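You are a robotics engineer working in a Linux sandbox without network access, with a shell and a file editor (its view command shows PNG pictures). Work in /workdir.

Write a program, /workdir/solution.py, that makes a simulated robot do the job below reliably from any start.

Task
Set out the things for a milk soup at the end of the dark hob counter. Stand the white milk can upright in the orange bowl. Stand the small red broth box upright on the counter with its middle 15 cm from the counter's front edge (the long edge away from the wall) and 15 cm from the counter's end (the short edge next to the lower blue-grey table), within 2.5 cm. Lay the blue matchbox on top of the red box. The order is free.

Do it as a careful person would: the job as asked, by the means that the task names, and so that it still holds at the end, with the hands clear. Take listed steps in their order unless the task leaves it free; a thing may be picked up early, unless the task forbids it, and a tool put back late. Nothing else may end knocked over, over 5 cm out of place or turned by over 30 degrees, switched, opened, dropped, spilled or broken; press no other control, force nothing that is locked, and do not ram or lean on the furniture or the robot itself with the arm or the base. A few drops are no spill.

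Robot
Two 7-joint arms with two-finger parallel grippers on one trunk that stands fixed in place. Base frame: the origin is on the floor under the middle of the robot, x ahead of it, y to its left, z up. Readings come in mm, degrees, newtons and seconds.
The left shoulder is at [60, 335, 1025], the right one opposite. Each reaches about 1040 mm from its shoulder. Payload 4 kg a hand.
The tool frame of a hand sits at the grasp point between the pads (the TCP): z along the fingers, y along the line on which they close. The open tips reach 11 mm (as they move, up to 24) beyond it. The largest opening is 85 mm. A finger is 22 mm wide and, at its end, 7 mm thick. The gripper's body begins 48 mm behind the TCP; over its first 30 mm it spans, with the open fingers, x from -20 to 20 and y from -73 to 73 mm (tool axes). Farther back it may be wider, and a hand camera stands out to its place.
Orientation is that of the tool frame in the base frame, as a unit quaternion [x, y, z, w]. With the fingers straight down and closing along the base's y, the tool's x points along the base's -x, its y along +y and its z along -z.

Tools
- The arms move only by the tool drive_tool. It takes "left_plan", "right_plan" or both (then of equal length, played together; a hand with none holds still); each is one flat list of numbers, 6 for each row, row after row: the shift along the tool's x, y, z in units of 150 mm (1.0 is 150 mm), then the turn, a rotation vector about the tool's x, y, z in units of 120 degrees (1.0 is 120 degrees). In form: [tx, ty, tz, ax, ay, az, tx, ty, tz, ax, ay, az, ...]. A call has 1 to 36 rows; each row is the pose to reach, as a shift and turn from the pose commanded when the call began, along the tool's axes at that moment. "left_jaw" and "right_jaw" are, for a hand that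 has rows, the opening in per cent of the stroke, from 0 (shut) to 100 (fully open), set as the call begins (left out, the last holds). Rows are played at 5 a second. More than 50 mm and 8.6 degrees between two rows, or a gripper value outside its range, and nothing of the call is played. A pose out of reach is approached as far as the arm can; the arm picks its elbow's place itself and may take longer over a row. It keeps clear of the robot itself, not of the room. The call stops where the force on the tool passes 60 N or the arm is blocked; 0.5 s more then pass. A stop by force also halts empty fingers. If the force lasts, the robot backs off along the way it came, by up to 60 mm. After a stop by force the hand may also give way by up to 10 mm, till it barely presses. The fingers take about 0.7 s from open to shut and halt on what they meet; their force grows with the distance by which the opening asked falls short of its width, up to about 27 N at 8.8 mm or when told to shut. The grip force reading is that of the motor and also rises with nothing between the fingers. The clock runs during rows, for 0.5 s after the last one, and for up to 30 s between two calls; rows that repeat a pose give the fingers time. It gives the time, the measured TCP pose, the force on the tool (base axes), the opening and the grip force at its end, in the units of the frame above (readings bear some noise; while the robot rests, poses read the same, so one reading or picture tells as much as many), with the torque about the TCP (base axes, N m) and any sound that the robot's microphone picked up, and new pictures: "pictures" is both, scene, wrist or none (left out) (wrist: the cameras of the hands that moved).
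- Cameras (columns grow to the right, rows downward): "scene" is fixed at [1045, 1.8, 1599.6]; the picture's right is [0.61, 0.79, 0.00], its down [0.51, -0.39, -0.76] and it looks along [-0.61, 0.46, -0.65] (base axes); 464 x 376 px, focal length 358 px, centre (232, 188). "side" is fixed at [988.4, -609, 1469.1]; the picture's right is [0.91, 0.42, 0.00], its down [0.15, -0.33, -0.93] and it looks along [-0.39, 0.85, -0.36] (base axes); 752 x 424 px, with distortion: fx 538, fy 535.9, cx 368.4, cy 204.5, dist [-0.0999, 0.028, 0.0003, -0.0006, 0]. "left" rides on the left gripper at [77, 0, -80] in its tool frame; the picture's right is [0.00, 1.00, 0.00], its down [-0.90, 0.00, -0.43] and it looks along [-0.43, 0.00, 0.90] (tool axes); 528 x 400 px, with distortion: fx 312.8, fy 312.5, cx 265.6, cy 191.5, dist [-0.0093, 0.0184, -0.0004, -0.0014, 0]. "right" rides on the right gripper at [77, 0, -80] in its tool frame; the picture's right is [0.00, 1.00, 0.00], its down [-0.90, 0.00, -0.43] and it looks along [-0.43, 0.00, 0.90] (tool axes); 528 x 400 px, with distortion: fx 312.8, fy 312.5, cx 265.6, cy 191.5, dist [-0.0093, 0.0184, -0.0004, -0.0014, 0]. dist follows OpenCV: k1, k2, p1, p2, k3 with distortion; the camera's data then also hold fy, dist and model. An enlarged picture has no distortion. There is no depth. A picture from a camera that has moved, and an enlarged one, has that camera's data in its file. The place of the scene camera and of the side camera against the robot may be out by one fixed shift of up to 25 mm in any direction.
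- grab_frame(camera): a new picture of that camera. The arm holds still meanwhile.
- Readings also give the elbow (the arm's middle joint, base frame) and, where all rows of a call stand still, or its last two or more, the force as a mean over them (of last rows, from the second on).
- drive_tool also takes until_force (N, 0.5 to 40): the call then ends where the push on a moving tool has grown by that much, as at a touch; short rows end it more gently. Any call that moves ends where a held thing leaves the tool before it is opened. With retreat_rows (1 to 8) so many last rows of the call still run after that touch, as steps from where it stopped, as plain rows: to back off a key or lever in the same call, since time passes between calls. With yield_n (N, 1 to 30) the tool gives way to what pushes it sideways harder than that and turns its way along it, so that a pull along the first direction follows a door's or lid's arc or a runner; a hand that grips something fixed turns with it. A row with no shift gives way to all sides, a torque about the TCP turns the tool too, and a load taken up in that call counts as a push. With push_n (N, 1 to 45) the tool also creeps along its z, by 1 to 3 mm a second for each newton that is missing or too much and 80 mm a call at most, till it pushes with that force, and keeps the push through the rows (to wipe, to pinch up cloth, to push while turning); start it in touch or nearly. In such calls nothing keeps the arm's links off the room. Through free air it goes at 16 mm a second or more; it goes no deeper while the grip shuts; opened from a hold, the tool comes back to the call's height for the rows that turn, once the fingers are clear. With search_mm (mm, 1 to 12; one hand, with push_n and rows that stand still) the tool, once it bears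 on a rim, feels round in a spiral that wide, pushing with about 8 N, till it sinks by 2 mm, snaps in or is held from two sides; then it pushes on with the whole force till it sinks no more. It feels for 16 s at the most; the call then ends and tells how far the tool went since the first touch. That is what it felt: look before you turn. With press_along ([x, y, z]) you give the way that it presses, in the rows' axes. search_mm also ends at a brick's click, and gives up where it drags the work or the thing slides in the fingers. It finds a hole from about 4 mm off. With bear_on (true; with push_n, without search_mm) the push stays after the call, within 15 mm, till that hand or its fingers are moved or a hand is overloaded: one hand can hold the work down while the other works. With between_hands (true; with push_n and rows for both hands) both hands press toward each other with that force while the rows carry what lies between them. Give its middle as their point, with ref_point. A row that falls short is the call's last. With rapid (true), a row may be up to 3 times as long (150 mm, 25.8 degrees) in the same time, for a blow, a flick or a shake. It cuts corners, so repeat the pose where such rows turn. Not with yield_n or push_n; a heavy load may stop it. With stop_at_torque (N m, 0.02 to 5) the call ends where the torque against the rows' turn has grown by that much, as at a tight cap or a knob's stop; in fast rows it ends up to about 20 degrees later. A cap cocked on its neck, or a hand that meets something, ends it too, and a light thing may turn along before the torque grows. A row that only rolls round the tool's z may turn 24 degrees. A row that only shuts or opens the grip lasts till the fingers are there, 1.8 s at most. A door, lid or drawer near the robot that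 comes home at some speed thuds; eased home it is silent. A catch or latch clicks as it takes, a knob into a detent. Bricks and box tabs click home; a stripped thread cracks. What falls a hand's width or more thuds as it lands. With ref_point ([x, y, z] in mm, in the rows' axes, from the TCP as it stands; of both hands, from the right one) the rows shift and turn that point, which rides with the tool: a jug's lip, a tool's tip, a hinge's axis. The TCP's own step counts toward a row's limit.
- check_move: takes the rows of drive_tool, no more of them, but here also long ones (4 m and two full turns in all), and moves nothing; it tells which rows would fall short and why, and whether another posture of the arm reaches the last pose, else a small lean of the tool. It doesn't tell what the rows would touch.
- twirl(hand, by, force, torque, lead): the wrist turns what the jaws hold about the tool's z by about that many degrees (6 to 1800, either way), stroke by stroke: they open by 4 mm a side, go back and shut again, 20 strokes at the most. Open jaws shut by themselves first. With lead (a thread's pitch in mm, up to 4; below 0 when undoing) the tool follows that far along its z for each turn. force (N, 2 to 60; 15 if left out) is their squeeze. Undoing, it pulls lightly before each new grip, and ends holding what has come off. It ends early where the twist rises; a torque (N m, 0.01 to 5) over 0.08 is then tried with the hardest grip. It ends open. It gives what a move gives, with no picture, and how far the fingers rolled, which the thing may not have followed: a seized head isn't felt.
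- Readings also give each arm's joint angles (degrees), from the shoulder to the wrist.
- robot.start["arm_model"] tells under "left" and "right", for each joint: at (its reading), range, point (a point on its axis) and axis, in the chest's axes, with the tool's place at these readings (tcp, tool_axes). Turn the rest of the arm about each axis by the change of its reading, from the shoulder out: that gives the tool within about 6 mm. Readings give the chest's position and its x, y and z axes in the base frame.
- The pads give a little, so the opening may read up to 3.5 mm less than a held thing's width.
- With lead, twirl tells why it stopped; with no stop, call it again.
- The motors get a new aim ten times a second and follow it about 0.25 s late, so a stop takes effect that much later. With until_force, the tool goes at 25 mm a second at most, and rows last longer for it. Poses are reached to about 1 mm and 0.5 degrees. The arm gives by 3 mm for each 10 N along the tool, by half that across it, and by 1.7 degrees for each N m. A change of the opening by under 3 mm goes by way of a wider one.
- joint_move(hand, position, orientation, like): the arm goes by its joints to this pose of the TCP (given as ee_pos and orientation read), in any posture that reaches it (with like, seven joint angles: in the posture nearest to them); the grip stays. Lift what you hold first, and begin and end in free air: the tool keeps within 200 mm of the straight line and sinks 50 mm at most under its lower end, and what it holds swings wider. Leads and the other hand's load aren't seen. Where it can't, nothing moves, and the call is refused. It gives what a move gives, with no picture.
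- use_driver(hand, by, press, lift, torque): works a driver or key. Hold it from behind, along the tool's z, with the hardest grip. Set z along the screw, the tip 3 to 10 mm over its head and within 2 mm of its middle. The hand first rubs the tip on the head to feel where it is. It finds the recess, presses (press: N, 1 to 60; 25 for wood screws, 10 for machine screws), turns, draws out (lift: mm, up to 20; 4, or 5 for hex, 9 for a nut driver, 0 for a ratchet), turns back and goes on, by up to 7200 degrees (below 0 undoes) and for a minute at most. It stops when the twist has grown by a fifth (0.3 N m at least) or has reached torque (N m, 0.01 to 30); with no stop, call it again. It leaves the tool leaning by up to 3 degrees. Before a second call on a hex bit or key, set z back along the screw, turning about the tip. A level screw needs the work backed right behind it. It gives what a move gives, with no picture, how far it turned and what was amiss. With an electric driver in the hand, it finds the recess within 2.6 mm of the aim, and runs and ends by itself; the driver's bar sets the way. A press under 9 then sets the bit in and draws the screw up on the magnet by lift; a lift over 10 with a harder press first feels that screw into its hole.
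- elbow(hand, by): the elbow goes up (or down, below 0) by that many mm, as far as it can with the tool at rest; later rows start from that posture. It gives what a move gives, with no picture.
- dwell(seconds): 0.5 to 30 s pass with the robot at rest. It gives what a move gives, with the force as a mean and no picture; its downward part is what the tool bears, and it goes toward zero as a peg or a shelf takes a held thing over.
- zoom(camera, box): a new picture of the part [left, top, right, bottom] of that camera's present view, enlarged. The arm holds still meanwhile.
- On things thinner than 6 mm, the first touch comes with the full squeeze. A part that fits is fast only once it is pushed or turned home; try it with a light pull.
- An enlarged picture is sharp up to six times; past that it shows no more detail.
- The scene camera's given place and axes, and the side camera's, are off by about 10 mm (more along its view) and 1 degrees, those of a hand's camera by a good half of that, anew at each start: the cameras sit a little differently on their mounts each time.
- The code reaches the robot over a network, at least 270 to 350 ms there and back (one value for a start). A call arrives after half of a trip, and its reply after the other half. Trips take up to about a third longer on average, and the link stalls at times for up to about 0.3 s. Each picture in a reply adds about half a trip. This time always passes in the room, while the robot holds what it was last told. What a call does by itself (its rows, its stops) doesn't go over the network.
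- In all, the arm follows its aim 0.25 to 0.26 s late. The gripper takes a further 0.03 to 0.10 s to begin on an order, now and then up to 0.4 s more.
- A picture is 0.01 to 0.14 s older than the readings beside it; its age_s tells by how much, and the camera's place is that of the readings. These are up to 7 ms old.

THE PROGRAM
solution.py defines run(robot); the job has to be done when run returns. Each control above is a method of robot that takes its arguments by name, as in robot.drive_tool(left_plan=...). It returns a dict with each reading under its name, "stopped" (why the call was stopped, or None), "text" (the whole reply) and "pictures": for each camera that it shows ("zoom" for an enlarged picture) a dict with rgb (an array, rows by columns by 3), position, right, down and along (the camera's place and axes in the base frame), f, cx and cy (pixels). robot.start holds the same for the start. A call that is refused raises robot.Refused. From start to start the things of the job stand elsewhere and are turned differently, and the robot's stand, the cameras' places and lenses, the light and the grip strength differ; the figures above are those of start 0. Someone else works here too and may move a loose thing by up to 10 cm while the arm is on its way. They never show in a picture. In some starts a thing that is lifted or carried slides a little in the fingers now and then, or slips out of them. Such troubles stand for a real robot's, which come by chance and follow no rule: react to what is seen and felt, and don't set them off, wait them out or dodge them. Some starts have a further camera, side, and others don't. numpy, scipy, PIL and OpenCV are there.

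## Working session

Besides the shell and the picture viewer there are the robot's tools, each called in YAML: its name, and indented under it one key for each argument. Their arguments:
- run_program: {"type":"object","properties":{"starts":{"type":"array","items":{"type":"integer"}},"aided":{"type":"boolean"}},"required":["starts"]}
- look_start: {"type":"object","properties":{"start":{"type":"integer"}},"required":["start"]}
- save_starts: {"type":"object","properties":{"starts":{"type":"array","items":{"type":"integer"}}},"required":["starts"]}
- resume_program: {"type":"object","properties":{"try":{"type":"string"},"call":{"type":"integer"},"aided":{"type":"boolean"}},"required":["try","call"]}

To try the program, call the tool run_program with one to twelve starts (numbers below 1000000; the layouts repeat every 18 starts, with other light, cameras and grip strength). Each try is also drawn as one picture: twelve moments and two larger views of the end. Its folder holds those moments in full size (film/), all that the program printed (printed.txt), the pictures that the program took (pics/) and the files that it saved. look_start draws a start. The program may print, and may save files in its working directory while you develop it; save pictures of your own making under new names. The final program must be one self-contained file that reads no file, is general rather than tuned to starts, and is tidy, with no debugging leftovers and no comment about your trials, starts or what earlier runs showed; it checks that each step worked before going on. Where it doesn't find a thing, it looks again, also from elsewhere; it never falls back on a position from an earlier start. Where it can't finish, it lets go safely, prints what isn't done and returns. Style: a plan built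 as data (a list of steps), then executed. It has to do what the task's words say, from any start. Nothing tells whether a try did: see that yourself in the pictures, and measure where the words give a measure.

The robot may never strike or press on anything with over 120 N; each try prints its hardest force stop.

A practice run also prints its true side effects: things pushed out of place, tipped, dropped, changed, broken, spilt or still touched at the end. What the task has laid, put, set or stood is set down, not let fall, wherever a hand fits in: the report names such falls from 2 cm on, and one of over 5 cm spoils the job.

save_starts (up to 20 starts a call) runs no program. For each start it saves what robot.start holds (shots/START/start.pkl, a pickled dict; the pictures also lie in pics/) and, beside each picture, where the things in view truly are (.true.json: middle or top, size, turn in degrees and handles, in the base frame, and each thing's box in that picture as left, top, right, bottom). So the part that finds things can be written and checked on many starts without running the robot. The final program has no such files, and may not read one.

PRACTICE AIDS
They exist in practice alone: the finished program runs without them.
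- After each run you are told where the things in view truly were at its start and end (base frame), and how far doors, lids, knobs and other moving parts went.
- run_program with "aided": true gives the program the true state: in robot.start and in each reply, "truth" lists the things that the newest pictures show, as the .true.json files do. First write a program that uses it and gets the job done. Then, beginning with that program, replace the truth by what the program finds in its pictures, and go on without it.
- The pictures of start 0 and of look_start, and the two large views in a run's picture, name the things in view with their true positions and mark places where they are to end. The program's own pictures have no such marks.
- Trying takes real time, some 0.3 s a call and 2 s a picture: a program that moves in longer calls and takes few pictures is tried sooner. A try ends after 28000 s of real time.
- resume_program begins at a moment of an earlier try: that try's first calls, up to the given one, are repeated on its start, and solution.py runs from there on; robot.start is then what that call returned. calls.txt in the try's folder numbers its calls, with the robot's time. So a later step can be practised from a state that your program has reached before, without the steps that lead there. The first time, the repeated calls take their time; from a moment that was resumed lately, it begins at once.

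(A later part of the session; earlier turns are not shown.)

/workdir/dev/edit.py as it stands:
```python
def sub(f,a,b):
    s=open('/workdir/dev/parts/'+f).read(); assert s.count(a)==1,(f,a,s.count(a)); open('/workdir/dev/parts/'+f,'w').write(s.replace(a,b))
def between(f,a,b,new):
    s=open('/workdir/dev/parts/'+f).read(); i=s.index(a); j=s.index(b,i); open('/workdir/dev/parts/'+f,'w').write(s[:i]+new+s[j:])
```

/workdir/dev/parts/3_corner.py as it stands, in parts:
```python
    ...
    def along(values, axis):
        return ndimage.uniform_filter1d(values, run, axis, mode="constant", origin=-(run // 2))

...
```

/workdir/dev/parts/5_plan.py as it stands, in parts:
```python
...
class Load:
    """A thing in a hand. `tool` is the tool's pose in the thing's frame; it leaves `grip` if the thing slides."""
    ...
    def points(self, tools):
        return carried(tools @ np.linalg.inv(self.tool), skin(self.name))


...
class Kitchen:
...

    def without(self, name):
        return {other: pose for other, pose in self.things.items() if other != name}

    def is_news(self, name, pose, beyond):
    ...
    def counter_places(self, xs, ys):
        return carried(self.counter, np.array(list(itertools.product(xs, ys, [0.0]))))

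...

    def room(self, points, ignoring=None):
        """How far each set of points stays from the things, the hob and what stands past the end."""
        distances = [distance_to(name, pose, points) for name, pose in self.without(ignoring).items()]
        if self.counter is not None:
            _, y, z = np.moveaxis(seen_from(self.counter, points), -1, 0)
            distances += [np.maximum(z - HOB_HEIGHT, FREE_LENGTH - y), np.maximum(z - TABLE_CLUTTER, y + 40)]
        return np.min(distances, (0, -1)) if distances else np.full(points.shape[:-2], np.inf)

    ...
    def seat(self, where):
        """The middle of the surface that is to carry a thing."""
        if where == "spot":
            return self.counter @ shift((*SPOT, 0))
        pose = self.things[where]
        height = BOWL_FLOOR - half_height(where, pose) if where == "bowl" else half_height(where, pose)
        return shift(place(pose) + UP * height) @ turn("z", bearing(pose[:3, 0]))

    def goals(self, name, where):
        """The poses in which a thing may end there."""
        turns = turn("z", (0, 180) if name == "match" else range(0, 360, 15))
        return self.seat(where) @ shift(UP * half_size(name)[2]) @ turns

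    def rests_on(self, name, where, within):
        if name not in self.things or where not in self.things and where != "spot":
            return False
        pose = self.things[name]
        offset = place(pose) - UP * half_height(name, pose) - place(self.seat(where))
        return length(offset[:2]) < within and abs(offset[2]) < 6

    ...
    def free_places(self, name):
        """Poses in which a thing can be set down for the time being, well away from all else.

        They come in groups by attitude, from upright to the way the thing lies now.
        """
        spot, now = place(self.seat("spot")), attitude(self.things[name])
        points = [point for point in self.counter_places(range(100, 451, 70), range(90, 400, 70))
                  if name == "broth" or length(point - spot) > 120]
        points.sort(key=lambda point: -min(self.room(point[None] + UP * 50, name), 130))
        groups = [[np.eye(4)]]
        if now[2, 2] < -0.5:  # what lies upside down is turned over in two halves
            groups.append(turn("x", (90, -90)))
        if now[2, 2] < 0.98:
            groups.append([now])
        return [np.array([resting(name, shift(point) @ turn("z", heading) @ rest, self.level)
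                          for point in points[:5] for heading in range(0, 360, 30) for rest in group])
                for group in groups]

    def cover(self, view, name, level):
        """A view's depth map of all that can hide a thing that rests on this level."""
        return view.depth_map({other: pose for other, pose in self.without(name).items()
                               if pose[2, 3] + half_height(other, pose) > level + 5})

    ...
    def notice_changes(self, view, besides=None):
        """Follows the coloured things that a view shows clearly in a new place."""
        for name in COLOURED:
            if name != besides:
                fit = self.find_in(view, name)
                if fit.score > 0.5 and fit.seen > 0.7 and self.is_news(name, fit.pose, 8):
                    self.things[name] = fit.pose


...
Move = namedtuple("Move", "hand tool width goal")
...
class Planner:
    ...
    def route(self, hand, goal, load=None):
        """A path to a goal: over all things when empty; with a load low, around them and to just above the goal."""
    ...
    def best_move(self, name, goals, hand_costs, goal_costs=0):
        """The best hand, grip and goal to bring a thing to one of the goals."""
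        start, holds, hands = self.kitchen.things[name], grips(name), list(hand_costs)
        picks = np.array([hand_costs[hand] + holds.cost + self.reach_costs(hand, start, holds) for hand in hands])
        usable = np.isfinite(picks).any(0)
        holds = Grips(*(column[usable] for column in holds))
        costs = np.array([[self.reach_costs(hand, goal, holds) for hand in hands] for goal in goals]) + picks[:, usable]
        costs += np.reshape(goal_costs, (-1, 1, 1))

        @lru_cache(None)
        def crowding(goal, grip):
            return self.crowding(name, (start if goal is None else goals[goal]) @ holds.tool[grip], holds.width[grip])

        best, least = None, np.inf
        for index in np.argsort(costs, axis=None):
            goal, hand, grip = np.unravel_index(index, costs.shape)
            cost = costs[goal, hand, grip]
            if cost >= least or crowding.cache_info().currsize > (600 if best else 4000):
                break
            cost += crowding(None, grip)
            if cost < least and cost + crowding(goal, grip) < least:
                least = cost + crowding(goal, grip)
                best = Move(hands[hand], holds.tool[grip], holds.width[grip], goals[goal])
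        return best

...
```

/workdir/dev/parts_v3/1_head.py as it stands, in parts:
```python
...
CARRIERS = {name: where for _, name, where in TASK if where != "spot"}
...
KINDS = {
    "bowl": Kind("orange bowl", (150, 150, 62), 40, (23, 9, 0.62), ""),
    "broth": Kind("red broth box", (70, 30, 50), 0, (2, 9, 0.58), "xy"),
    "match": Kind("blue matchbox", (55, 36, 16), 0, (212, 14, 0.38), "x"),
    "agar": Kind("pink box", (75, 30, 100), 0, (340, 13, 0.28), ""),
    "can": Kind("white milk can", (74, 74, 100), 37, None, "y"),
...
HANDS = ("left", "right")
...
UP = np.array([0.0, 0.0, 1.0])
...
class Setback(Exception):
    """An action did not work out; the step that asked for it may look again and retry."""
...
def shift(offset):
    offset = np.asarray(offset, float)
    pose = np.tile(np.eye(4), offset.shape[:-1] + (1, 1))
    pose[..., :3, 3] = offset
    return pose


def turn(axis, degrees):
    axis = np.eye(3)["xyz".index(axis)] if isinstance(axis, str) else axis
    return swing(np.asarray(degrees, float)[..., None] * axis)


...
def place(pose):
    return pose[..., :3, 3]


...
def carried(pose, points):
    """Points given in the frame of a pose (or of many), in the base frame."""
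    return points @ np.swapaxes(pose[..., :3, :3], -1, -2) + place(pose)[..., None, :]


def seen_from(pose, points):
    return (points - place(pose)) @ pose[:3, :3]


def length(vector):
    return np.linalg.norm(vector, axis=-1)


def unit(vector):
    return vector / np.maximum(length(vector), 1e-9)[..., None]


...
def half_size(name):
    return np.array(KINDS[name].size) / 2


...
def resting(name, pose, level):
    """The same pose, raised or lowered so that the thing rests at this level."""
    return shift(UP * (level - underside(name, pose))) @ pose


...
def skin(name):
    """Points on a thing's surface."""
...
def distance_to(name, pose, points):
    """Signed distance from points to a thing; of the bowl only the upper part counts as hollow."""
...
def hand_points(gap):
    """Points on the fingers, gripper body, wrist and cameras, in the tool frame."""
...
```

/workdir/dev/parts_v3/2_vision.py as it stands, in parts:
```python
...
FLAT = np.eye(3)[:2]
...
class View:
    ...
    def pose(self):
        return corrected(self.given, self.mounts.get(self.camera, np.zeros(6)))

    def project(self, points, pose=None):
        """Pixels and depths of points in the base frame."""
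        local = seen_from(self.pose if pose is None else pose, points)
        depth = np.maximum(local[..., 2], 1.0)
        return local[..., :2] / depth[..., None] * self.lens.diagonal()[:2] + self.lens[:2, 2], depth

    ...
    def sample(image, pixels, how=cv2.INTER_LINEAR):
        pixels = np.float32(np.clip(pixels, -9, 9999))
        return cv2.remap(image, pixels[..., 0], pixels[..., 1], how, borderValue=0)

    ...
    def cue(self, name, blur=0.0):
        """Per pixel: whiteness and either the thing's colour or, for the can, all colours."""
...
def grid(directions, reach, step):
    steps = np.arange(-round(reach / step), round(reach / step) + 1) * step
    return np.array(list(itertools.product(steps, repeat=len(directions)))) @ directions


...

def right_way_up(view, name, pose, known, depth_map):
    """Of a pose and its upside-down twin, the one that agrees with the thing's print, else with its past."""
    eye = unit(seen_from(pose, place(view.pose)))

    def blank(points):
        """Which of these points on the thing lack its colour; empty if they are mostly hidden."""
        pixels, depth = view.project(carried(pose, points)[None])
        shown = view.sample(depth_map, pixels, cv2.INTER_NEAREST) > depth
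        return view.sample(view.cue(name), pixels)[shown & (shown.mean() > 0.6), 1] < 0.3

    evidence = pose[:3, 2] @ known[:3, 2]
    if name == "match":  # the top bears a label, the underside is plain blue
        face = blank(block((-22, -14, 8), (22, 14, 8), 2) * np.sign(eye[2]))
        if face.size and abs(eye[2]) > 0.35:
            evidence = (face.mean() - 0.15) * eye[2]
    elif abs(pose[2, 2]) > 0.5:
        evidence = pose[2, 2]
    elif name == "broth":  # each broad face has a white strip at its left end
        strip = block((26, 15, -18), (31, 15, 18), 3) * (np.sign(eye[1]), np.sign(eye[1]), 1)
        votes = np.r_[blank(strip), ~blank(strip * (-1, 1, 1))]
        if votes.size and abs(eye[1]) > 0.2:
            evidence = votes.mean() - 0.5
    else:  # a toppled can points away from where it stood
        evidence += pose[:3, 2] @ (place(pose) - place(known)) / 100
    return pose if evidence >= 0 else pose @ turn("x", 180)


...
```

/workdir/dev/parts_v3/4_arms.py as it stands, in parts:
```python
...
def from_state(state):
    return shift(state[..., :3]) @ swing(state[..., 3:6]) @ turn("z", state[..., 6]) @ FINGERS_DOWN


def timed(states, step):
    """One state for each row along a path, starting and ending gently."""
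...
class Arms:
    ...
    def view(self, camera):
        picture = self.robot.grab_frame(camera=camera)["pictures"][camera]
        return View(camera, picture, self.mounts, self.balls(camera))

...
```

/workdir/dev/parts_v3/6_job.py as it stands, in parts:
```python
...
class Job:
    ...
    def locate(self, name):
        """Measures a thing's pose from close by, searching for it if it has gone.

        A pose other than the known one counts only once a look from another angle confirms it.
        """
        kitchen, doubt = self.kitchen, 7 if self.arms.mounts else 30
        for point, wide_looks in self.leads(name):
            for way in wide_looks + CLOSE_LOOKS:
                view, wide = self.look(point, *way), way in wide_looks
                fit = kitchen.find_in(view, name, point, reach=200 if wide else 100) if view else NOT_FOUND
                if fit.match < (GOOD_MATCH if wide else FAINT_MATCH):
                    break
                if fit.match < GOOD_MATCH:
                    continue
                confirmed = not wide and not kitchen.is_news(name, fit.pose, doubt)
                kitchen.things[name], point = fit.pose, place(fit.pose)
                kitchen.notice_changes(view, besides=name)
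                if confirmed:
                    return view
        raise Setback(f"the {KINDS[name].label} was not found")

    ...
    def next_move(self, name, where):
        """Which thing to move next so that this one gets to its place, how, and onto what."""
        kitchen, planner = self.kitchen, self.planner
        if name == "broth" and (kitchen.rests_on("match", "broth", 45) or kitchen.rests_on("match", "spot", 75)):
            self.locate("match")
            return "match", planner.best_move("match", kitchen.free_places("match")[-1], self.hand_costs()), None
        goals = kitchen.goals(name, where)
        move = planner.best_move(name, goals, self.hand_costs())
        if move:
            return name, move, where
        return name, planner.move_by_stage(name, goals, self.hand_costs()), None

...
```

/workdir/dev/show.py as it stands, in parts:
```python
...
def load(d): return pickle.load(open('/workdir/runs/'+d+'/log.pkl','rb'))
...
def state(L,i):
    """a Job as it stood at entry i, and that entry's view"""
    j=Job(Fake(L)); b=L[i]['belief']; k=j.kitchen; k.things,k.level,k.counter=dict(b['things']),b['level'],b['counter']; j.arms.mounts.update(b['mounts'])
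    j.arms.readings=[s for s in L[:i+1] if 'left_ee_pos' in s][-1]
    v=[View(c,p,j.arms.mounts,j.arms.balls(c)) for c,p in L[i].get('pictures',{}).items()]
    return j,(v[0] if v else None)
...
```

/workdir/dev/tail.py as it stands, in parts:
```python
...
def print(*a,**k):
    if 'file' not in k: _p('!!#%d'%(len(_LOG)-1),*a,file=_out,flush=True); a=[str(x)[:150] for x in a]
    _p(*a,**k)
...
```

View /workdir/pics/t1.png

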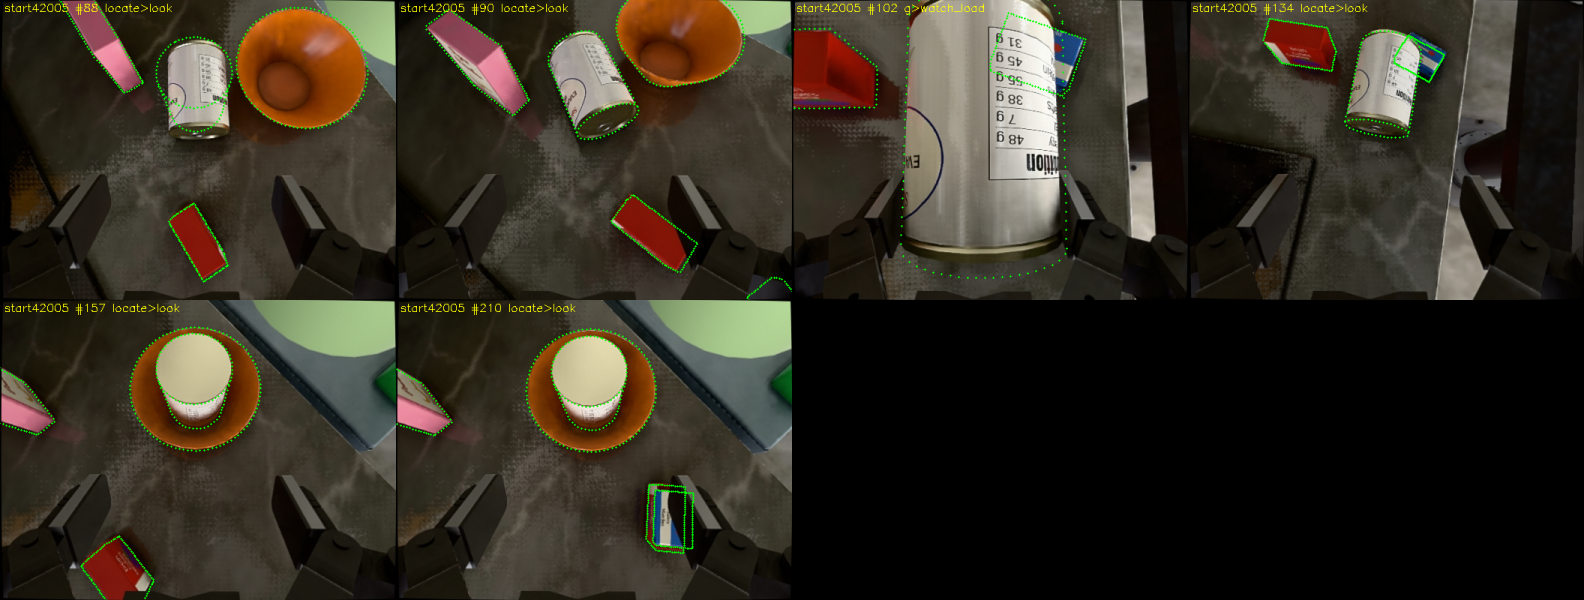

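```bash
cd /workdir; grep -n "^18[1-3]\b" runs/023_start48004/calls.txt | cut -c1-300; python - <<'E'
import sys; sys.path.insert(0,'dev')
from show import *
np.set_printoptions(precision=0,suppress=True,linewidth=220)
L=load('023_start48004')
j,v=state(L,181); k=j.kitchen
tool=j.arms.pose('left'); j2,_=state(L,187); end=j2.arms.pose('left')
ld=Load('match',Move('left',np.linalg.inv(k.things['match'])@tool,55,None),None,None)
path=j.planner.route('left',end,ld); S=timed(path,20); P=from_state(S)
true={'can':shift((514,30,954)),'bowl':shift((513,30,931))}
for s,p in zip(S,P):
    print(s[[0,1,2,6]],*['| %s load %.0f hand %.0f'%(n,distance_to(n,true[n],ld.points(p)).min(),distance_to(n,true[n],carried(p,hand_points(55))).min()) for n in true])
E
```

```text
181:181 532.9 s grab_frame
182:182 538.3 s drive_tool
183:183 542.4 s drive_tool
[478. 162. 949.  50.] | can load 58 hand 44 | bowl load 25 hand 14
[472. 155. 952.  45.] | can load 57 hand 35 | bowl load 22 hand 14
[466. 148. 960.  39.] | can load 57 hand 28 | bowl load 19 hand 10
[461. 142. 977.  35.] | can load 58 hand 27 | bowl load 19 hand 11
[454. 133. 984.  28.] | can load 55 hand 24 | bowl load 16 hand 9
[447. 124. 995.  21.] | can load 52 hand 23 | bowl load 16 hand 12
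[440. 115. 995.  14.] | can load 52 hand 23 | bowl load 15 hand 12
[434. 106. 995.   7.] | can load 53 hand 28 | bowl load 17 hand 12
[429.  97. 995.  -0.] | can load 56 hand 34 | bowl load 19 hand 13
[425.  87. 995.  -7.] | can load 60 hand 41 | bowl load 23 hand 15
[421.  78. 994. -14.] | can load 65 hand 47 | bowl load 27 hand 19
[419.  69. 989. -21.] | can load 66 hand 51 | bowl load 27 hand 20
[417.  60. 991. -28.] | can load 63 hand 45 | bowl load 24 hand 16
[ 416.   50. 1001.  -35.] | can load 56 hand 39 | bowl load 22 hand 19
[ 416.   41. 1007.  -42.] | can load 49 hand 34 | bowl load 22 hand 24
[ 417.   32. 1007.  -49.] | can load 42 hand 26 | bowl load 20 hand 24
[ 418.   25. 1021.  -54.] | can load 38 hand 23 | bowl load 34 hand 38
[ 420.   17. 1034.  -59.] | can load 34 hand 23 | bowl load 47 hand 51
[ 423.    8. 1037.  -66.] | can load 31 hand 24 | bowl load 50 hand 54
[ 427.   -2. 1037.  -73.] | can load 29 hand 24 | bowl load 50 hand 54
[ 431.  -11. 1048.  -80.] | can load 31 hand 30 | bowl load 62 hand 66
[ 437.  -21. 1049.  -87.] | can load 26 hand 32 | bowl load 62 hand 66
[ 443.  -31. 1049.  -94.] | can load 24 hand 36 | bowl load 62 hand 66
[ 449.  -40. 1049. -101.] | can load 24 hand 43 | bowl load 62 hand 66
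[ 455.  -50. 1049. -108.] | can load 29 hand 52 | bowl load 62 hand 67
[ 462.  -60. 1044. -115.] | can load 34 hand 60 | bowl load 58 hand 65
[ 466.  -65. 1029. -119.] | can load 34 hand 62 | bowl load 43 hand 52
[ 469.  -69. 1012. -122.] | can load 35 hand 59 | bowl load 25 hand 37
[ 470.  -71.  997. -123.] | can load 35 hand 54 | bowl load 10 hand 27
[ 470.  -71.  990. -123.] | can load 35 hand 53 | bowl load 3 hand 23
```

```bash
cd /workdir; python - <<'E'
import sys; sys.path.insert(0,'dev')
from show import *
L=load('023_start48004')
j,v=state(L,181); k=j.kitchen
tool=j.arms.pose('left'); j2,_=state(L,187); end=j2.arms.pose('left')
ld=Load('match',Move('left',np.linalg.inv(k.things['match'])@tool,55,None),None,None)
path=j.planner.route('left',end,ld); P=from_state(timed(path,20))
src=open('dev/parts/1_head.py').read()+'''
P=np.array(%r); T0=np.array(%r)
def run(robot):
    origin=T0
    for a in range(0,16,2):
        part=P[a:a+2]; m=np.linalg.inv(origin)@part
        rows=np.c_[place(m)/150,Rotation.from_matrix(m[:,:3,:3]).as_rotvec(degrees=True)/120]
        r=robot.drive_tool(left_plan=rows.ravel().tolist(),pictures='both'); origin=part[-1]
        print(a,np.round(place(origin)),r['left_ee_pos'],r['left_contact_force'],r['left_joint angles'],[(t['name'][:8],t['centre'],t['tilt']) for t in r['truth'] if 'bowl' in t['name'] or 'milk' in t['name']])
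'''%(P.tolist(),tool.tolist())
open('solution.py','w').write(src)
for i in (179,182,183): print(L[i]['left_joint angles'],L[i]['t'],L[i]['text'][:600])
E
```

```text
[20.3, 24.9, -1.1, 93.9, 0.4, 61.2, -74.4] 531.9 t: 531.9
left_ee_pos: [481.2, 165.7, 945.7]
left_orientation: [0.895, 0.446, -0.001, 0.0]
left_contact_force: [0.4, -0.1, -0.2]
left_mean force: [-0.24, -0.24, -0.29]
left_ft_torque: [-0.01, 0.01, -0.02]
left_finger_gap: 54.3
left_finger_force: 20.5
left_joint angles: [20.3, 24.9, -1.1, 93.9, 0.4, 61.2, -74.4]
left_elbow: [228.2, 274.7, 1407.4]
right_ee_pos: [411.6, -581.3, 1161.2]
right_orientation: [0.953, -0.302, 0.002, -0.002]
right_contact_force: [0.1, 0.7, -0.7]
right_mean force: [0.12, -0.06, -0.19]
right_ft_torque: [0.0, -0.02, 0.0]
right_finger_gap: 85.3
right_finger_force: 0.1
right_
[22.1, 26.0, -27.9, 82.6, 12.3, 74.5, 1.2] 538.3 t: 538.3
left_ee_pos: [416.7, 28.1, 1011.9]
left_orientation: [0.898, -0.439, 0.0, 0.0]
left_contact_force: [0.6, -0.3, 0.1]
left_ft_torque: [0.02, 0.03, 0.0]
left_finger_gap: 54.3
left_finger_force: 20.4
left_joint angles: [22.1, 26.0, -27.9, 82.6, 12.3, 74.5, 1.2]
left_elbow: [227.4, 266.3, 1404.3]
right_ee_pos: [411.6, -581.2, 1161.2]
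right_orientation: [0.953, -0.302, 0.002, -0.002]
right_contact_force: [0.3, 0.1, 0.0]
right_ft_torque: [-0.05, 0.04, 0.0]
right_finger_gap: 85.3
right_finger_force: 0.1
right_joint angles: [-33.8, 16.5, 3.3, 65.8, -1.3, 97.7, 1.6]
right_elbow: [157.0, -398.7,
[26.8, 43.6, -39.7, 61.2, 26.7, 83.1, 61.6] 542.4 t: 542.4
left_ee_pos: [468.1, -69.7, 989.3]
left_orientation: [-0.48, 0.877, -0.002, 0.004]
left_contact_force: [0.2, 0.2, 0.5]
left_mean force: [0.07, -0.01, -0.04]
left_ft_torque: [-0.02, -0.02, 0.0]
left_finger_gap: 54.3
left_finger_force: 20.3
left_joint angles: [26.8, 43.6, -39.7, 61.2, 26.7, 83.1, 61.6]
left_elbow: [320.3, 208.2, 1330.8]
right_ee_pos: [411.6, -581.2, 1161.1]
right_orientation: [0.953, -0.302, 0.002, -0.002]
right_contact_force: [0.0, 0.0, -0.2]
right_mean force: [0.01, 0.14, 0.16]
right_ft_torque: [-0.01, 0.0, 0.03]
right_finger_gap: 85.3
right_finger_force: 0.1
right_jo
```

resume_program:
  try: "023_start48004"
  call: 181
  aided: true

```text
start 48004: the program ran to its end; ended at 546 s after 8 calls; force stops 0; side effects: evap tipped; bowl tipped; bowl was pushed out of place; matches is still touched; bowl is still touched; broth was dropped, not set down; picture: runs/024_start48004/film.png
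truly, at the start (base frame, mm): evaporated milk can middle [774.0, -112.0, 950.0], turned -38.0 degrees; melamine bowl middle [623.0, 0.0, 931.0], turned 180.0 degrees; broth cube box middle [554.0, 129.0, 925.0], turned 180.0 degrees; hob counter end top top [620.0, 30.0, 900.0], turned 180.0 degrees; safety match box middle [469.0, 152.0, 908.0], turned 143.0 degrees
truly, at the end (base frame, mm): evaporated milk can middle [508.0, 12.0, 960.0], turned -21.0 degrees; melamine bowl middle [514.0, 38.0, 949.0], turned -178.0 degrees; broth cube box middle [479.0, -57.0, 925.0], turned -33.0 degrees; hob counter end top top [620.0, 30.0, 900.0], turned 180.0 degrees; safety match box middle [404.0, 46.0, 990.0], turned 42.0 degrees; agar powder box middle [753.0, 150.0, 950.0], turned 180.0 degrees; utensil caddy middle [430.0, -570.0, 790.0], turned 180.0 degrees
truly, parts that move: far hob right knob turns from 0 (shut) to 160 (open) degrees: 0 at the start, 0 to 0 on the way, 0 at the end; far hob left knob turns from 0 (shut) to 160 (open) degrees: 0 at the start, 0 to 0 on the way, 0 at the end
0 [472. 155. 952.] [472.6, 156.0, 953.4] [-0.6, 0.5, -1.1] [20.6, 23.8, -3.1, 94.1, 1.5, 62.0, -69.1] [('evaporat', [507.0, 12.0, 960.0], 62), ('melamine', [514.0, 38.0, 949.0], 61)]
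2 [461. 142. 977.] [459.9, 141.6, 976.0] [-0.1, 0.3, 0.9] [21.1, 21.9, -5.7, 92.7, 2.4, 65.4, -62.1] [('evaporat', [507.0, 12.0, 960.0], 62), ('melamine', [514.0, 38.0, 949.0], 61)]
4 [447. 124. 995.] [446.4, 123.5, 994.4] [-0.2, 0.5, 0.8] [21.4, 20.5, -9.2, 91.4, 3.5, 68.0, -52.1] [('evaporat', [507.0, 12.0, 960.0], 62), ('melamine', [514.0, 38.0, 949.0], 61)]
6 [434. 106. 995.] [433.7, 105.7, 995.0] [0.1, 0.6, -0.1] [21.8, 20.4, -12.5, 91.7, 4.7, 68.1, -42.1] [('evaporat', [507.0, 12.0, 960.0], 62), ('melamine', [514.0, 38.0, 949.0], 61)]
8 [425.  87. 995.] [424.5, 88.0, 994.4] [-0.5, -0.2, -1.0] [20.8, 21.2, -17.7, 91.2, 6.7, 68.4, -32.7] [('evaporat', [507.0, 12.0, 960.0], 62), ('melamine', [514.0, 38.0, 949.0], 61)]
10 [419.  69. 989.] [418.4, 69.5, 989.1] [-0.4, -0.4, -1.8] [21.2, 22.6, -20.9, 90.7, 8.4, 68.0, -22.6] [('evaporat', [507.0, 12.0, 960.0], 62), ('melamine', [514.0, 38.0, 949.0], 61)]
12 [ 416.   50. 1001.] [416.0, 50.9, 1000.7] [0.8, 0.0, -0.5] [21.7, 23.8, -24.0, 87.2, 10.0, 71.1, -12.3] [('evaporat', [507.0, 12.0, 960.0], 62), ('melamine', [514.0, 38.0, 949.0], 61)]
14 [ 417.   32. 1007.] [417.1, 31.8, 1006.2] [0.1, 0.3, -0.3] [22.1, 25.7, -27.0, 84.0, 11.9, 73.0, -1.6] [('evaporat', [508.0, 12.0, 960.0], 62), ('melamine', [514.0, 38.0, 949.0], 61)]
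```

```bash
cd /workdir; python - <<'E'
import sys; sys.path.insert(0,'dev')
from show import *
np.set_printoptions(precision=1,suppress=True,linewidth=220)
L=load('023_start48004')
for i in range(154,182):
    r=L[i]; s=''
    if 'left_ee_pos' in r: s=(r['left_ee_pos'],r['left_finger_gap'],r['left_contact_force'],(r['stopped'] or '')[:30])
    print(i,r['stack'][-4:-1],s,[(t['name'][:8],t['centre'],t['tilt']) for t in r.get('truth') or [] if 'bowl' in t['name'] or 'milk' in t['name']])
E
python dev/show.py 023_start48004:156-181
```

```text
154 ['transfer', '_bring', 'bring_over'] ([414.2, -74.8, 1001.5], 69.3, [-0.1, 0.4, -0.1], '') [('evaporat', [514.0, 30.0, 954.0], 0), ('melamine', [513.0, 30.0, 931.0], 0)]
155 ['transfer', '_bring', 'bring_over'] ([470.9, -62.8, 955.2], 69.9, [-0.8, -2.3, 4.7], '') [('evaporat', [508.0, 16.0, 969.0], 35), ('melamine', [512.0, 29.0, 948.0], 37)]
156 ['bring_over', 'g', 'watch_load']  [('evaporat', [508.0, 16.0, 969.0], 35), ('melamine', [512.0, 29.0, 948.0], 37)]
157 ['g', 'lower', 'move'] ([471.5, -60.9, 931.2], 69.9, [-1.0, -1.7, 0.2], '') [('evaporat', [504.0, 19.0, 965.0], 53), ('melamine', [510.0, 38.0, 950.0], 56)]
158 ['g', 'lower', 'move'] ([471.5, -59.6, 925.9], 69.9, [0.6, -0.7, 0.8], 'stopped in row 8 (left hand): ') [('evaporat', [504.0, 20.0, 963.0], 56), ('melamine', [511.0, 41.0, 950.0], 60)]
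159 ['lower', 'g', 'watch_load']  [('evaporat', [504.0, 20.0, 963.0], 56), ('melamine', [511.0, 41.0, 950.0], 60)]
160 ['let_go', 'set_jaws', 'move'] ([471.4, -59.7, 926.0], 85.1, [-0.9, 0.0, -0.3], '') [('evaporat', [507.0, 12.0, 960.0], 62), ('melamine', [514.0, 38.0, 949.0], 61)]
161 ['transfer', 'let_go', 'move'] ([441.7, -90.4, 986.1], 85.1, [0.3, -0.4, 0.1], '') [('evaporat', [507.0, 12.0, 960.0], 62), ('melamine', [514.0, 38.0, 949.0], 61)]
162 ['locate', 'look', 'travel'] ([413.9, 15.7, 1093.9], 85.1, [0.6, 0.3, 1.8], '') [('evaporat', [507.0, 12.0, 960.0], 62), ('melamine', [514.0, 38.0, 949.0], 61)]
163 ['g', 'locate', 'look']  [('evaporat', [507.0, 12.0, 960.0], 62), ('melamine', [514.0, 38.0, 949.0], 61)]
164 ['locate', 'look', 'travel'] ([474.7, 88.9, 1051.2], 85.1, [0.4, 0.5, -0.5], '') [('evaporat', [507.0, 12.0, 960.0], 62), ('melamine', [514.0, 38.0, 949.0], 61)]
165 ['g', 'locate', 'look']  [('evaporat', [507.0, 12.0, 960.0], 62), ('melamine', [514.0, 38.0, 949.0], 61)]
166 ['locate', 'look', 'travel'] ([410.9, 10.3, 1093.5], 85.1, [-0.1, -0.5, 0.4], '') [('evaporat', [507.0, 12.0, 960.0], 62), ('melamine', [514.0, 38.0, 949.0], 61)]
167 ['g', 'locate', 'look']  [('evaporat', [507.0, 12.0, 960.0], 62), ('melamine', [514.0, 38.0, 949.0], 61)]
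168 ['look', 'travel', 'park'] ([414.1, 582.1, 1160.5], 85.1, [-0.1, -0.5, -1.0], '') [('evaporat', [507.0, 12.0, 960.0], 62), ('melamine', [514.0, 38.0, 949.0], 61)]
169 ['locate', 'look', 'travel'] ([414.2, 581.9, 1160.6], 85.1, [0.5, 0.0, -1.0], '') [('evaporat', [507.0, 12.0, 960.0], 62), ('melamine', [514.0, 38.0, 949.0], 61)]
170 ['g', 'locate', 'look']  [('evaporat', [507.0, 12.0, 960.0], 62), ('melamine', [514.0, 38.0, 949.0], 61)]
171 ['_transfer', 'transfer', 'load_onto']  [('evaporat', [507.0, 12.0, 960.0], 62), ('melamine', [514.0, 38.0, 949.0], 61)]
172 ['pick', 'travel', 'park'] ([414.2, 581.8, 1160.6], 85.1, [-0.5, -0.3, 0.5], '') [('evaporat', [507.0, 12.0, 960.0], 62), ('melamine', [514.0, 38.0, 949.0], 61)]
173 ['load_onto', 'pick', 'travel'] ([478.5, 166.8, 1009.3], 73.3, [0.6, 0.4, -0.9], '') [('evaporat', [507.0, 12.0, 960.0], 62), ('melamine', [514.0, 38.0, 949.0], 61)]
174 ['transfer', 'load_onto', 'pick']  [('evaporat', [507.0, 12.0, 960.0], 62), ('melamine', [514.0, 38.0, 949.0], 61)]
175 ['load_onto', 'pick', 'move'] ([481.7, 165.6, 924.3], 73.3, [-0.4, 0.0, 0.6], '') [('evaporat', [507.0, 12.0, 960.0], 62), ('melamine', [514.0, 38.0, 949.0], 61)]
176 ['transfer', 'load_onto', 'pick']  [('evaporat', [507.0, 12.0, 960.0], 62), ('melamine', [514.0, 38.0, 949.0], 61)]
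177 ['pick', 'set_jaws', 'move'] ([481.7, 165.2, 924.6], 54.3, [-0.4, 0.1, 1.2], '') [('evaporat', [507.0, 12.0, 960.0], 62), ('melamine', [514.0, 38.0, 949.0], 61)]
178 ['transfer', 'load_onto', 'pick']  [('evaporat', [507.0, 12.0, 960.0], 62), ('melamine', [514.0, 38.0, 949.0], 61)]
179 ['load_onto', 'pick', 'move'] ([481.2, 165.7, 945.7], 54.3, [0.4, -0.1, -0.2], '') [('evaporat', [507.0, 12.0, 960.0], 62), ('melamine', [514.0, 38.0, 949.0], 61)]
180 ['pick', 'g', 'watch_load']  [('evaporat', [507.0, 12.0, 960.0], 62), ('melamine', [514.0, 38.0, 949.0], 61)]
181 ['_transfer', 'transfer', 'load_onto']  [('evaporat', [507.0, 12.0, 960.0], 62), ('melamine', [514.0, 38.0, 949.0], 61)]
```

View /workdir/pics/t1.png

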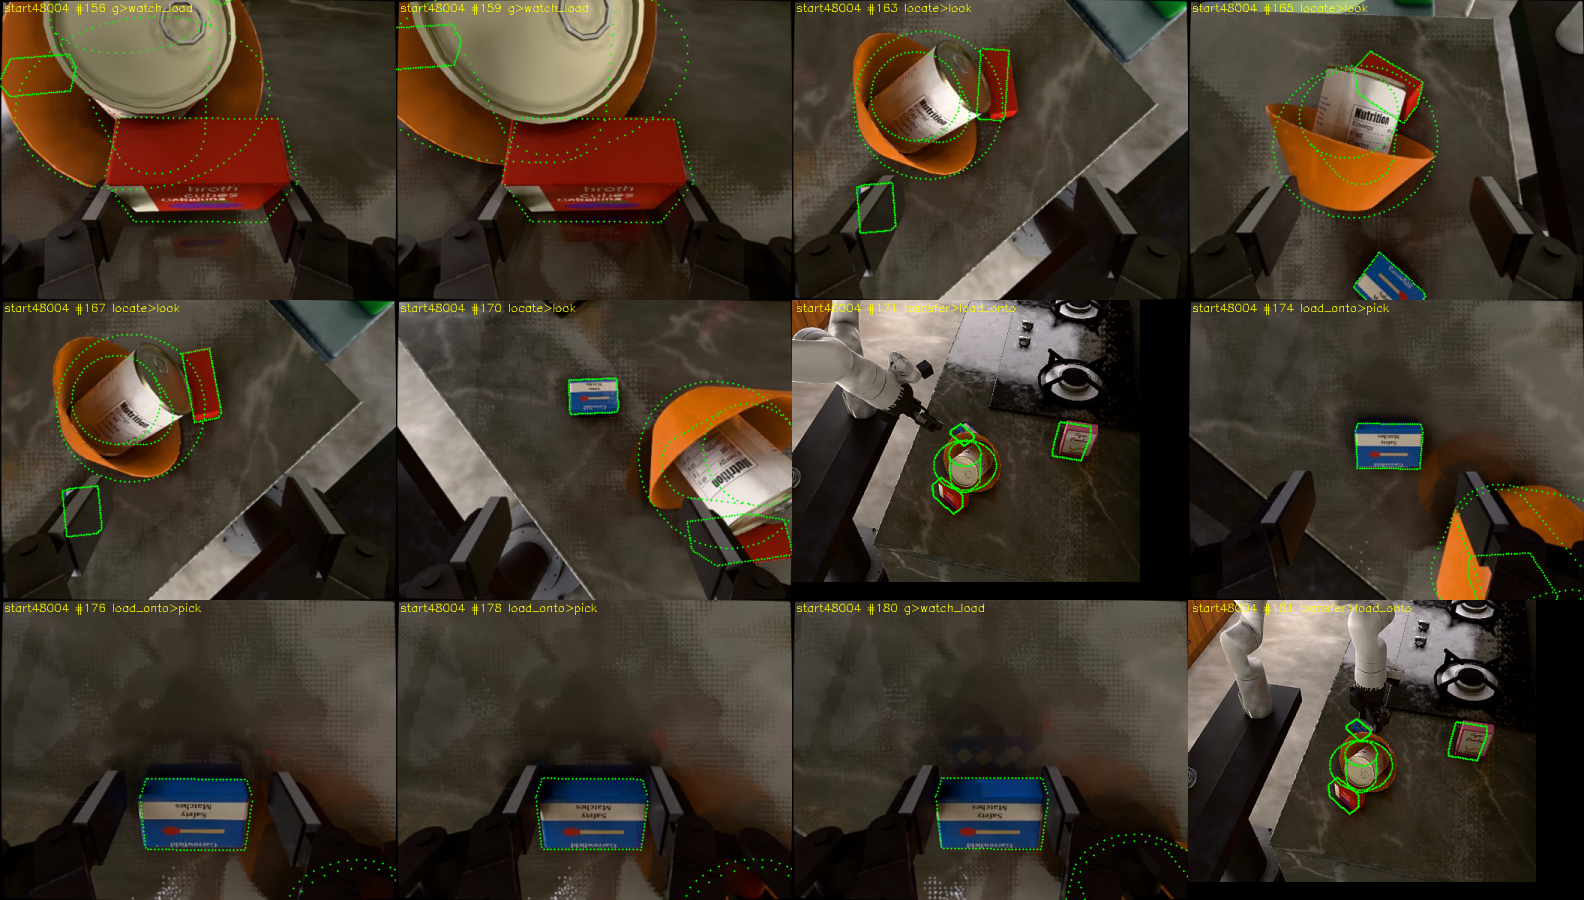

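```bash
cd /workdir; cat > dev/test_lid.py <<'E'
import sys; sys.path.insert(0,'/workdir/dev')
from show import *
import multiprocessing as mp
def lid(view,pose,depth_map):
    eye=unit(seen_from(pose,place(view.pose)))
    disc=grid(FLAT,28,1.5); disc=disc[length(disc)<28]+UP*50*np.sign(eye[2])
    pixels,depth=view.project(carried(pose,disc)[None])
    shown=view.sample(depth_map,pixels,cv2.INTER_NEAREST)>depth
    g=view.cue('can',1.0)[...,0]-view.cue('can',3.0)[...,0]
    v=np.abs(view.sample(g,pixels))[0]
    to=unit(seen_from(pose,place(view.pose))-disc.mean(0))
    return shown.mean(),abs(to[2]),depth.mean(),np.percentile(v,97),v.mean(),view.sample(view.cue('can'),pixels)[...,0].mean()
def one(d):
    try: L=load(d[5:])
    except Exception: return []
    out=[]; T=None
    for i,r in enumerate(L):
        for t in r.get('truth') or []:
            if 'milk can' in t['name']: T=t
        if not i or T is None or not r.get('pictures') or 'belief' not in r or r['call'][1].get('camera') not in HANDS or 'can' not in r['belief']['things']: continue
        if 'locate' not in r['stack']: continue
        pose=r['belief']['things']['can']
        if length(place(pose)-T['centre'])>5 or (abs(pose[2,2])>.9)!=(T['tilt']<5 or T['tilt']>175): continue
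        j,v=state(L,i); m=lid(v,pose,j.kitchen.cover(v,'can',900))
        if m[0]>.95: out.append((d[5:],i,T['tilt'],*m))
    return out
if __name__=='__main__':
    R=sum(mp.Pool(2).map(one,sorted(glob.glob('runs/0[012]*_start*'))),[]); pickle.dump(R,open('dev/lid.pkl','wb'))
    A=np.array([r[2:] for r in R]); up=(A[:,0]<5)&(A[:,2]>.4)
    print(len(A),up.sum())
    for c,n in ((2,'facing'),(3,'depth'),(4,'p97'),(5,'mean'),(6,'bright')): print(n,np.percentile(A[up,c],[0,1,5,50,95,100]).round(3))
    for r in R:
        if r[2]>5: print(r[:3],np.round(r[3:],3))
    for r in sorted([r for r,u in zip(R,up) if u],key=lambda r:r[6])[:8]: print('low',r[:3],np.round(r[3:],3))
E
time python dev/test_lid.py
```

```text
505 486
facing [0.624 0.63  0.646 0.879 0.964 0.977]
depth [160.013 175.73  189.531 219.11  236.211 246.451]
p97 [0.042 0.046 0.051 0.077 0.335 0.557]
mean [0.009 0.011 0.012 0.017 0.065 0.111]
bright [-2.655 -2.399 -2.115 -0.724 -0.318 -0.174]
('012_start12005', 84, 90) [ 1.00000e+00  6.90000e-02  2.59109e+02  6.43000e-01  3.73000e-01
 -2.34500e+00]
('012_start12005', 118, 90) [ 1.00000e+00  2.24000e-01  2.63881e+02  3.41000e-01  5.90000e-02
 -2.58500e+00]
('012_start12005', 121, 90) [ 1.00000e+00  7.80000e-02  2.62482e+02  4.07000e-01  1.76000e-01
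 -1.84700e+00]
('012_start14002', 80, 90) [ 1.0000e+00  1.7900e-01  2.7603e+02  3.7400e-01  1.3500e-01 -1.6210e+00]
('012_start14002', 86, 90) [ 1.00000e+00  1.92000e-01  2.77835e+02  3.90000e-01  1.50000e-01
 -1.59900e+00]
('012_start14002', 92, 90) [ 1.00000e+00  1.87000e-01  2.77479e+02  4.25000e-01  1.54000e-01
 -1.63100e+00]
('012_start14002', 98, 90) [ 1.00000e+00  1.85000e-01  2.76002e+02  4.27000e-01  1.44000e-01
 -1.61700e+00]
('012_start14002', 104, 90) [ 1.00000e+00  1.74000e-01  2.74778e+02  4.30000e-01  1.49000e-01
 -1.61200e+00]
('012_start14002', 110, 90) [ 1.0000e+00  1.9600e-01  2.7416e+02  4.2800e-01  1.4600e-01 -1.7130e+00]
('012_start14002', 116, 90) [ 1.00000e+00  1.90000e-01  2.76778e+02  4.37000e-01  1.58000e-01
 -1.58600e+00]
('013_start12010', 75, 90) [ 9.84000e-01  3.62000e-01  2.54898e+02  3.13000e-01  8.30000e-02
 -2.21000e+00]
('013_start12010', 95, 90) [ 1.00000e+00  3.15000e-01  2.56108e+02  3.56000e-01  9.50000e-02
 -1.88600e+00]
('023_start42005', 90, 90) [ 1.00000e+00  3.65000e-01  2.63477e+02  5.61000e-01  1.24000e-01
 -2.04800e+00]
('023_start42005', 115, 90) [ 1.00000e+00  2.34000e-01  2.69912e+02  7.66000e-01  2.32000e-01
 -1.77100e+00]
('023_start42005', 134, 90) [ 1.00000e+00  2.20000e-01  2.70488e+02  4.92000e-01  1.64000e-01
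 -2.07800e+00]
('023_start42005', 155, 180) [ 1.00000e+00  8.60000e-01  2.05353e+02  4.00000e-03  1.00000e-03
 -3.79000e-01]
('023_start42005', 157, 180) [ 1.00000e+00  8.86000e-01  2.27959e+02  4.00000e-03  1.00000e-03
 -4.48000e-01]
('023_start42005', 208, 180) [ 1.00000e+00  8.57000e-01  2.06577e+02  4.00000e-03  1.00000e-03
 -4.37000e-01]
('023_start42005', 210, 180) [ 1.00000e+00  8.90000e-01  2.29603e+02  4.00000e-03  1.00000e-03
 -3.95000e-01]
low ('015_start21011', 127, 0) [ 1.00000e+00  9.77000e-01  2.33824e+02  4.20000e-02  1.20000e-02
 -5.04000e-01]
low ('013_start11003', 126, 0) [ 1.00000e+00  9.72000e-01  2.17819e+02  4.20000e-02  1.20000e-02
 -6.25000e-01]
low ('013_start11003', 124, 0) [ 1.0000e+00  9.6200e-01  1.9373e+02  4.2000e-02  1.2000e-02 -6.4700e-01]
low ('011_start4007', 100, 0) [ 1.00000e+00  9.69000e-01  2.01643e+02  4.50000e-02  1.10000e-02
 -5.63000e-01]
low ('015_start19001', 84, 0) [ 1.0000e+00  9.7000e-01  2.2474e+02  4.5000e-02  1.0000e-02 -3.1000e-01]
low ('022_start36015', 179, 0) [ 1.00000e+00  8.74000e-01  2.06949e+02  4.60000e-02  1.10000e-02
 -3.38000e-01]
low ('022_start779953', 85, 0) [ 1.00000e+00  9.63000e-01  2.14951e+02  4.60000e-02  1.20000e-02
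 -6.86000e-01]
low ('022_start420445', 63, 0) [ 1.00000e+00  8.98000e-01  2.30349e+02  4.60000e-02  9.00000e-03
 -3.70000e-01]
real	0m23.297s
user	0m37.172s
sys	0m2.721s
```

```bash
cd /workdir/dev; python - <<'E'
from edit import *
f='2_vision.py'
sub(f,'''def right_way_up(view, name, pose, known, depth_map):
''','''def shows_can_bottom(view, pose, depth_map):
    """Whether the end of the can that faces the camera clearly lacks the lid's pull ring."""
    eye, disc = seen_from(pose, place(view.pose)), grid(FLAT, 28, 1.5)
    middle = UP * half_size("can") * np.sign(eye)
    pixels, depth = view.project(carried(pose, middle + disc[length(disc) < 28])[None])
    shown = view.sample(depth_map, pixels, cv2.INTER_NEAREST) > depth
    if not shown.all() or depth.mean() > 300 or abs(unit(eye - middle)[2]) < 0.6:
        return False
    detail = view.sample(view.cue("can", 1.0) - view.cue("can", 3.0), pixels)[..., 0]
    return np.percentile(np.abs(detail), 97) < 0.014


def right_way_up(view, name, pose, known, depth_map):
''')
sub(f,'''    elif abs(pose[2, 2]) > 0.5:
        evidence = pose[2, 2]
''','''    elif name == "can" and shows_can_bottom(view, pose, depth_map):
        evidence = -eye[2]
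    elif abs(pose[2, 2]) > 0.5:
        evidence = pose[2, 2]
''')
f='5_plan.py'
sub(f,'''    def without(self, name):
        return {other: pose for other, pose in self.things.items() if other != name}
''','''    def without(self, *names):
        return {other: pose for other, pose in self.things.items() if other not in names}

    def note(self, name, pose):
        """Takes over a thing's measured pose; what rests on it is taken to have gone along."""
        for rider, carrier in CARRIERS.items():
            if carrier == name and self.rests_on(rider, carrier, 30):
                self.things[rider] = shift(place(pose - self.things[name]) * (1, 1, 0)) @ self.things[rider]
        self.things[name] = pose
''')
sub(f,'''    def room(self, points, ignoring=None):''','''    def room(self, points, *ignoring):''')
sub(f,'''self.without(ignoring).items()''','''self.without(*ignoring).items()''')
sub(f,'''    def goals(self, name, where):
        """The poses in which a thing may end there."""
        turns = turn("z", (0, 180) if name == "match" else range(0, 360, 15))
        return self.seat(where) @ shift(UP * half_size(name)[2]) @ turns
''','''    def open_from_above(self, name, poses, where=None):
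        """Those of these poses into which a thing can be lowered, meeting nothing but what is to carry it."""
        rooms = [self.room(carried(shift(UP * height) @ poses, skin(name)), name, where) for height in (0, 25, 50)]
        return poses[np.min(rooms, 0) > 4]

    def goals(self, name, where):
        """The poses in which a thing may end there."""
        turns = turn("z", (0, 180) if name == "match" else range(0, 360, 15))
        return self.open_from_above(name, self.seat(where) @ shift(UP * half_size(name)[2]) @ turns, where)
''')
between(f,'''        points = [point for point in self.counter_places(range(100, 451, 70)''','''    def cover(self''','''        points = [point for point in self.counter_places(range(100, 451, 70), range(90, 400, 70))
                  if name != "match" or length(point - spot) > 120]
        points.sort(key=lambda point: -min(self.room(point + np.outer((10, 50), UP), name), 130))
        rests = [[np.eye(4)]]
        if now[2, 2] < -0.5:  # what lies upside down is turned over in two halves
            rests.append(turn("x", (90, -90)))
        if now[2, 2] < 0.98:
            rests.append([now])
        groups = [[resting(name, shift(point) @ turn("z", heading) @ rest, self.level)
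                   for point in points[:5] for heading in range(0, 360, 30) for rest in group] for group in rests]
        return [self.open_from_above(name, np.array(group)) for group in groups]

''')
sub(f,'''                    self.things[name] = fit.pose
''','''                    self.note(name, fit.pose)
''')
sub(f,'''        """The best hand, grip and goal to bring a thing to one of the goals."""
''','''        """The best hand, grip and goal to bring a thing to one of the goals."""
        if not len(goals):
            return None
''')
f='6_job.py'
sub(f,'''                kitchen.things[name], point = fit.pose, place(fit.pose)
''','''                point = place(fit.pose)
                kitchen.note(name, fit.pose)
''')
sub(f,'''        goals = kitchen.goals(name, where)
''','''        goals = kitchen.goals(name, where)
        if not len(goals):
            raise Setback(f"something else is in the place of the {KINDS[name].label}")
''')
E
grep -n "\.room(" parts/*.py; sed -n '/def onward_costs/,$p' parts/5_plan.py
```

```text
parts/5_plan.py:75:            tight[tight] = self.room(points[tight] + UP * lifts[tight, None, None], load and load.name) < CARRY_MARGIN
parts/5_plan.py:89:        rooms = [self.room(carried(shift(UP * height) @ poses, skin(name)), name, where) for height in (0, 25, 50)]
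parts/5_plan.py:115:        points.sort(key=lambda point: -min(self.room(point + np.outer((10, 50), UP), name), 130))
parts/5_plan.py:270:            if (kitchen.room(load.points(tool), name) > 30 and self.crowding(name, tool, load.width) < 1
parts/5_plan.py:296:        room = min(self.kitchen.room(points, name), self.kitchen.wall_room(points))
parts/6_job.py:167:            room = kitchen.room(carried(tool, hand_points(0)))
parts/6_job.py:231:        room = np.minimum(kitchen.room(body(shift(ways) @ grasp, self.load), name), 4)
    def onward_costs(self, name, stages, goals, hand):
        """Per stage: how hard it is for this hand to bring a thing from there to one of the goals."""
        holds = grips(name)
        ends = np.array([self.reach_costs(hand, goal, holds) for goal in goals]) + holds.cost

        @lru_cache(None)
        def finish(grip):
            return min(ends[goal, grip] + self.crowding(name, goals[goal] @ holds.tool[grip], holds.width[grip])
                       for goal in ends[:, grip].argsort()[:3])

        def onward(stage):
            starts = self.reach_costs(hand, stage, holds)
            for grip in (starts + ends.min(0)).argsort()[:30]:
                if np.isfinite(starts[grip]) and np.isfinite(finish(grip)):
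                    crowding = self.crowding(name, stage @ holds.tool[grip], holds.width[grip])
                    if np.isfinite(crowding):
                        return starts[grip] + crowding + finish(grip)
            return np.inf

        return [onward(stage) for stage in stages]

    def move_by_stage(self, name, goals, hand_costs):
        """A move to a free place from which a new grip leads on toward the goals."""
        for stages in self.kitchen.free_places(name):
            onward = np.min([self.onward_costs(name, stages, goals, hand) for hand in hand_costs], 0)
            move = self.best_move(name, stages, hand_costs, onward)
            if move:
                return move
            goals = stages
        return None
```

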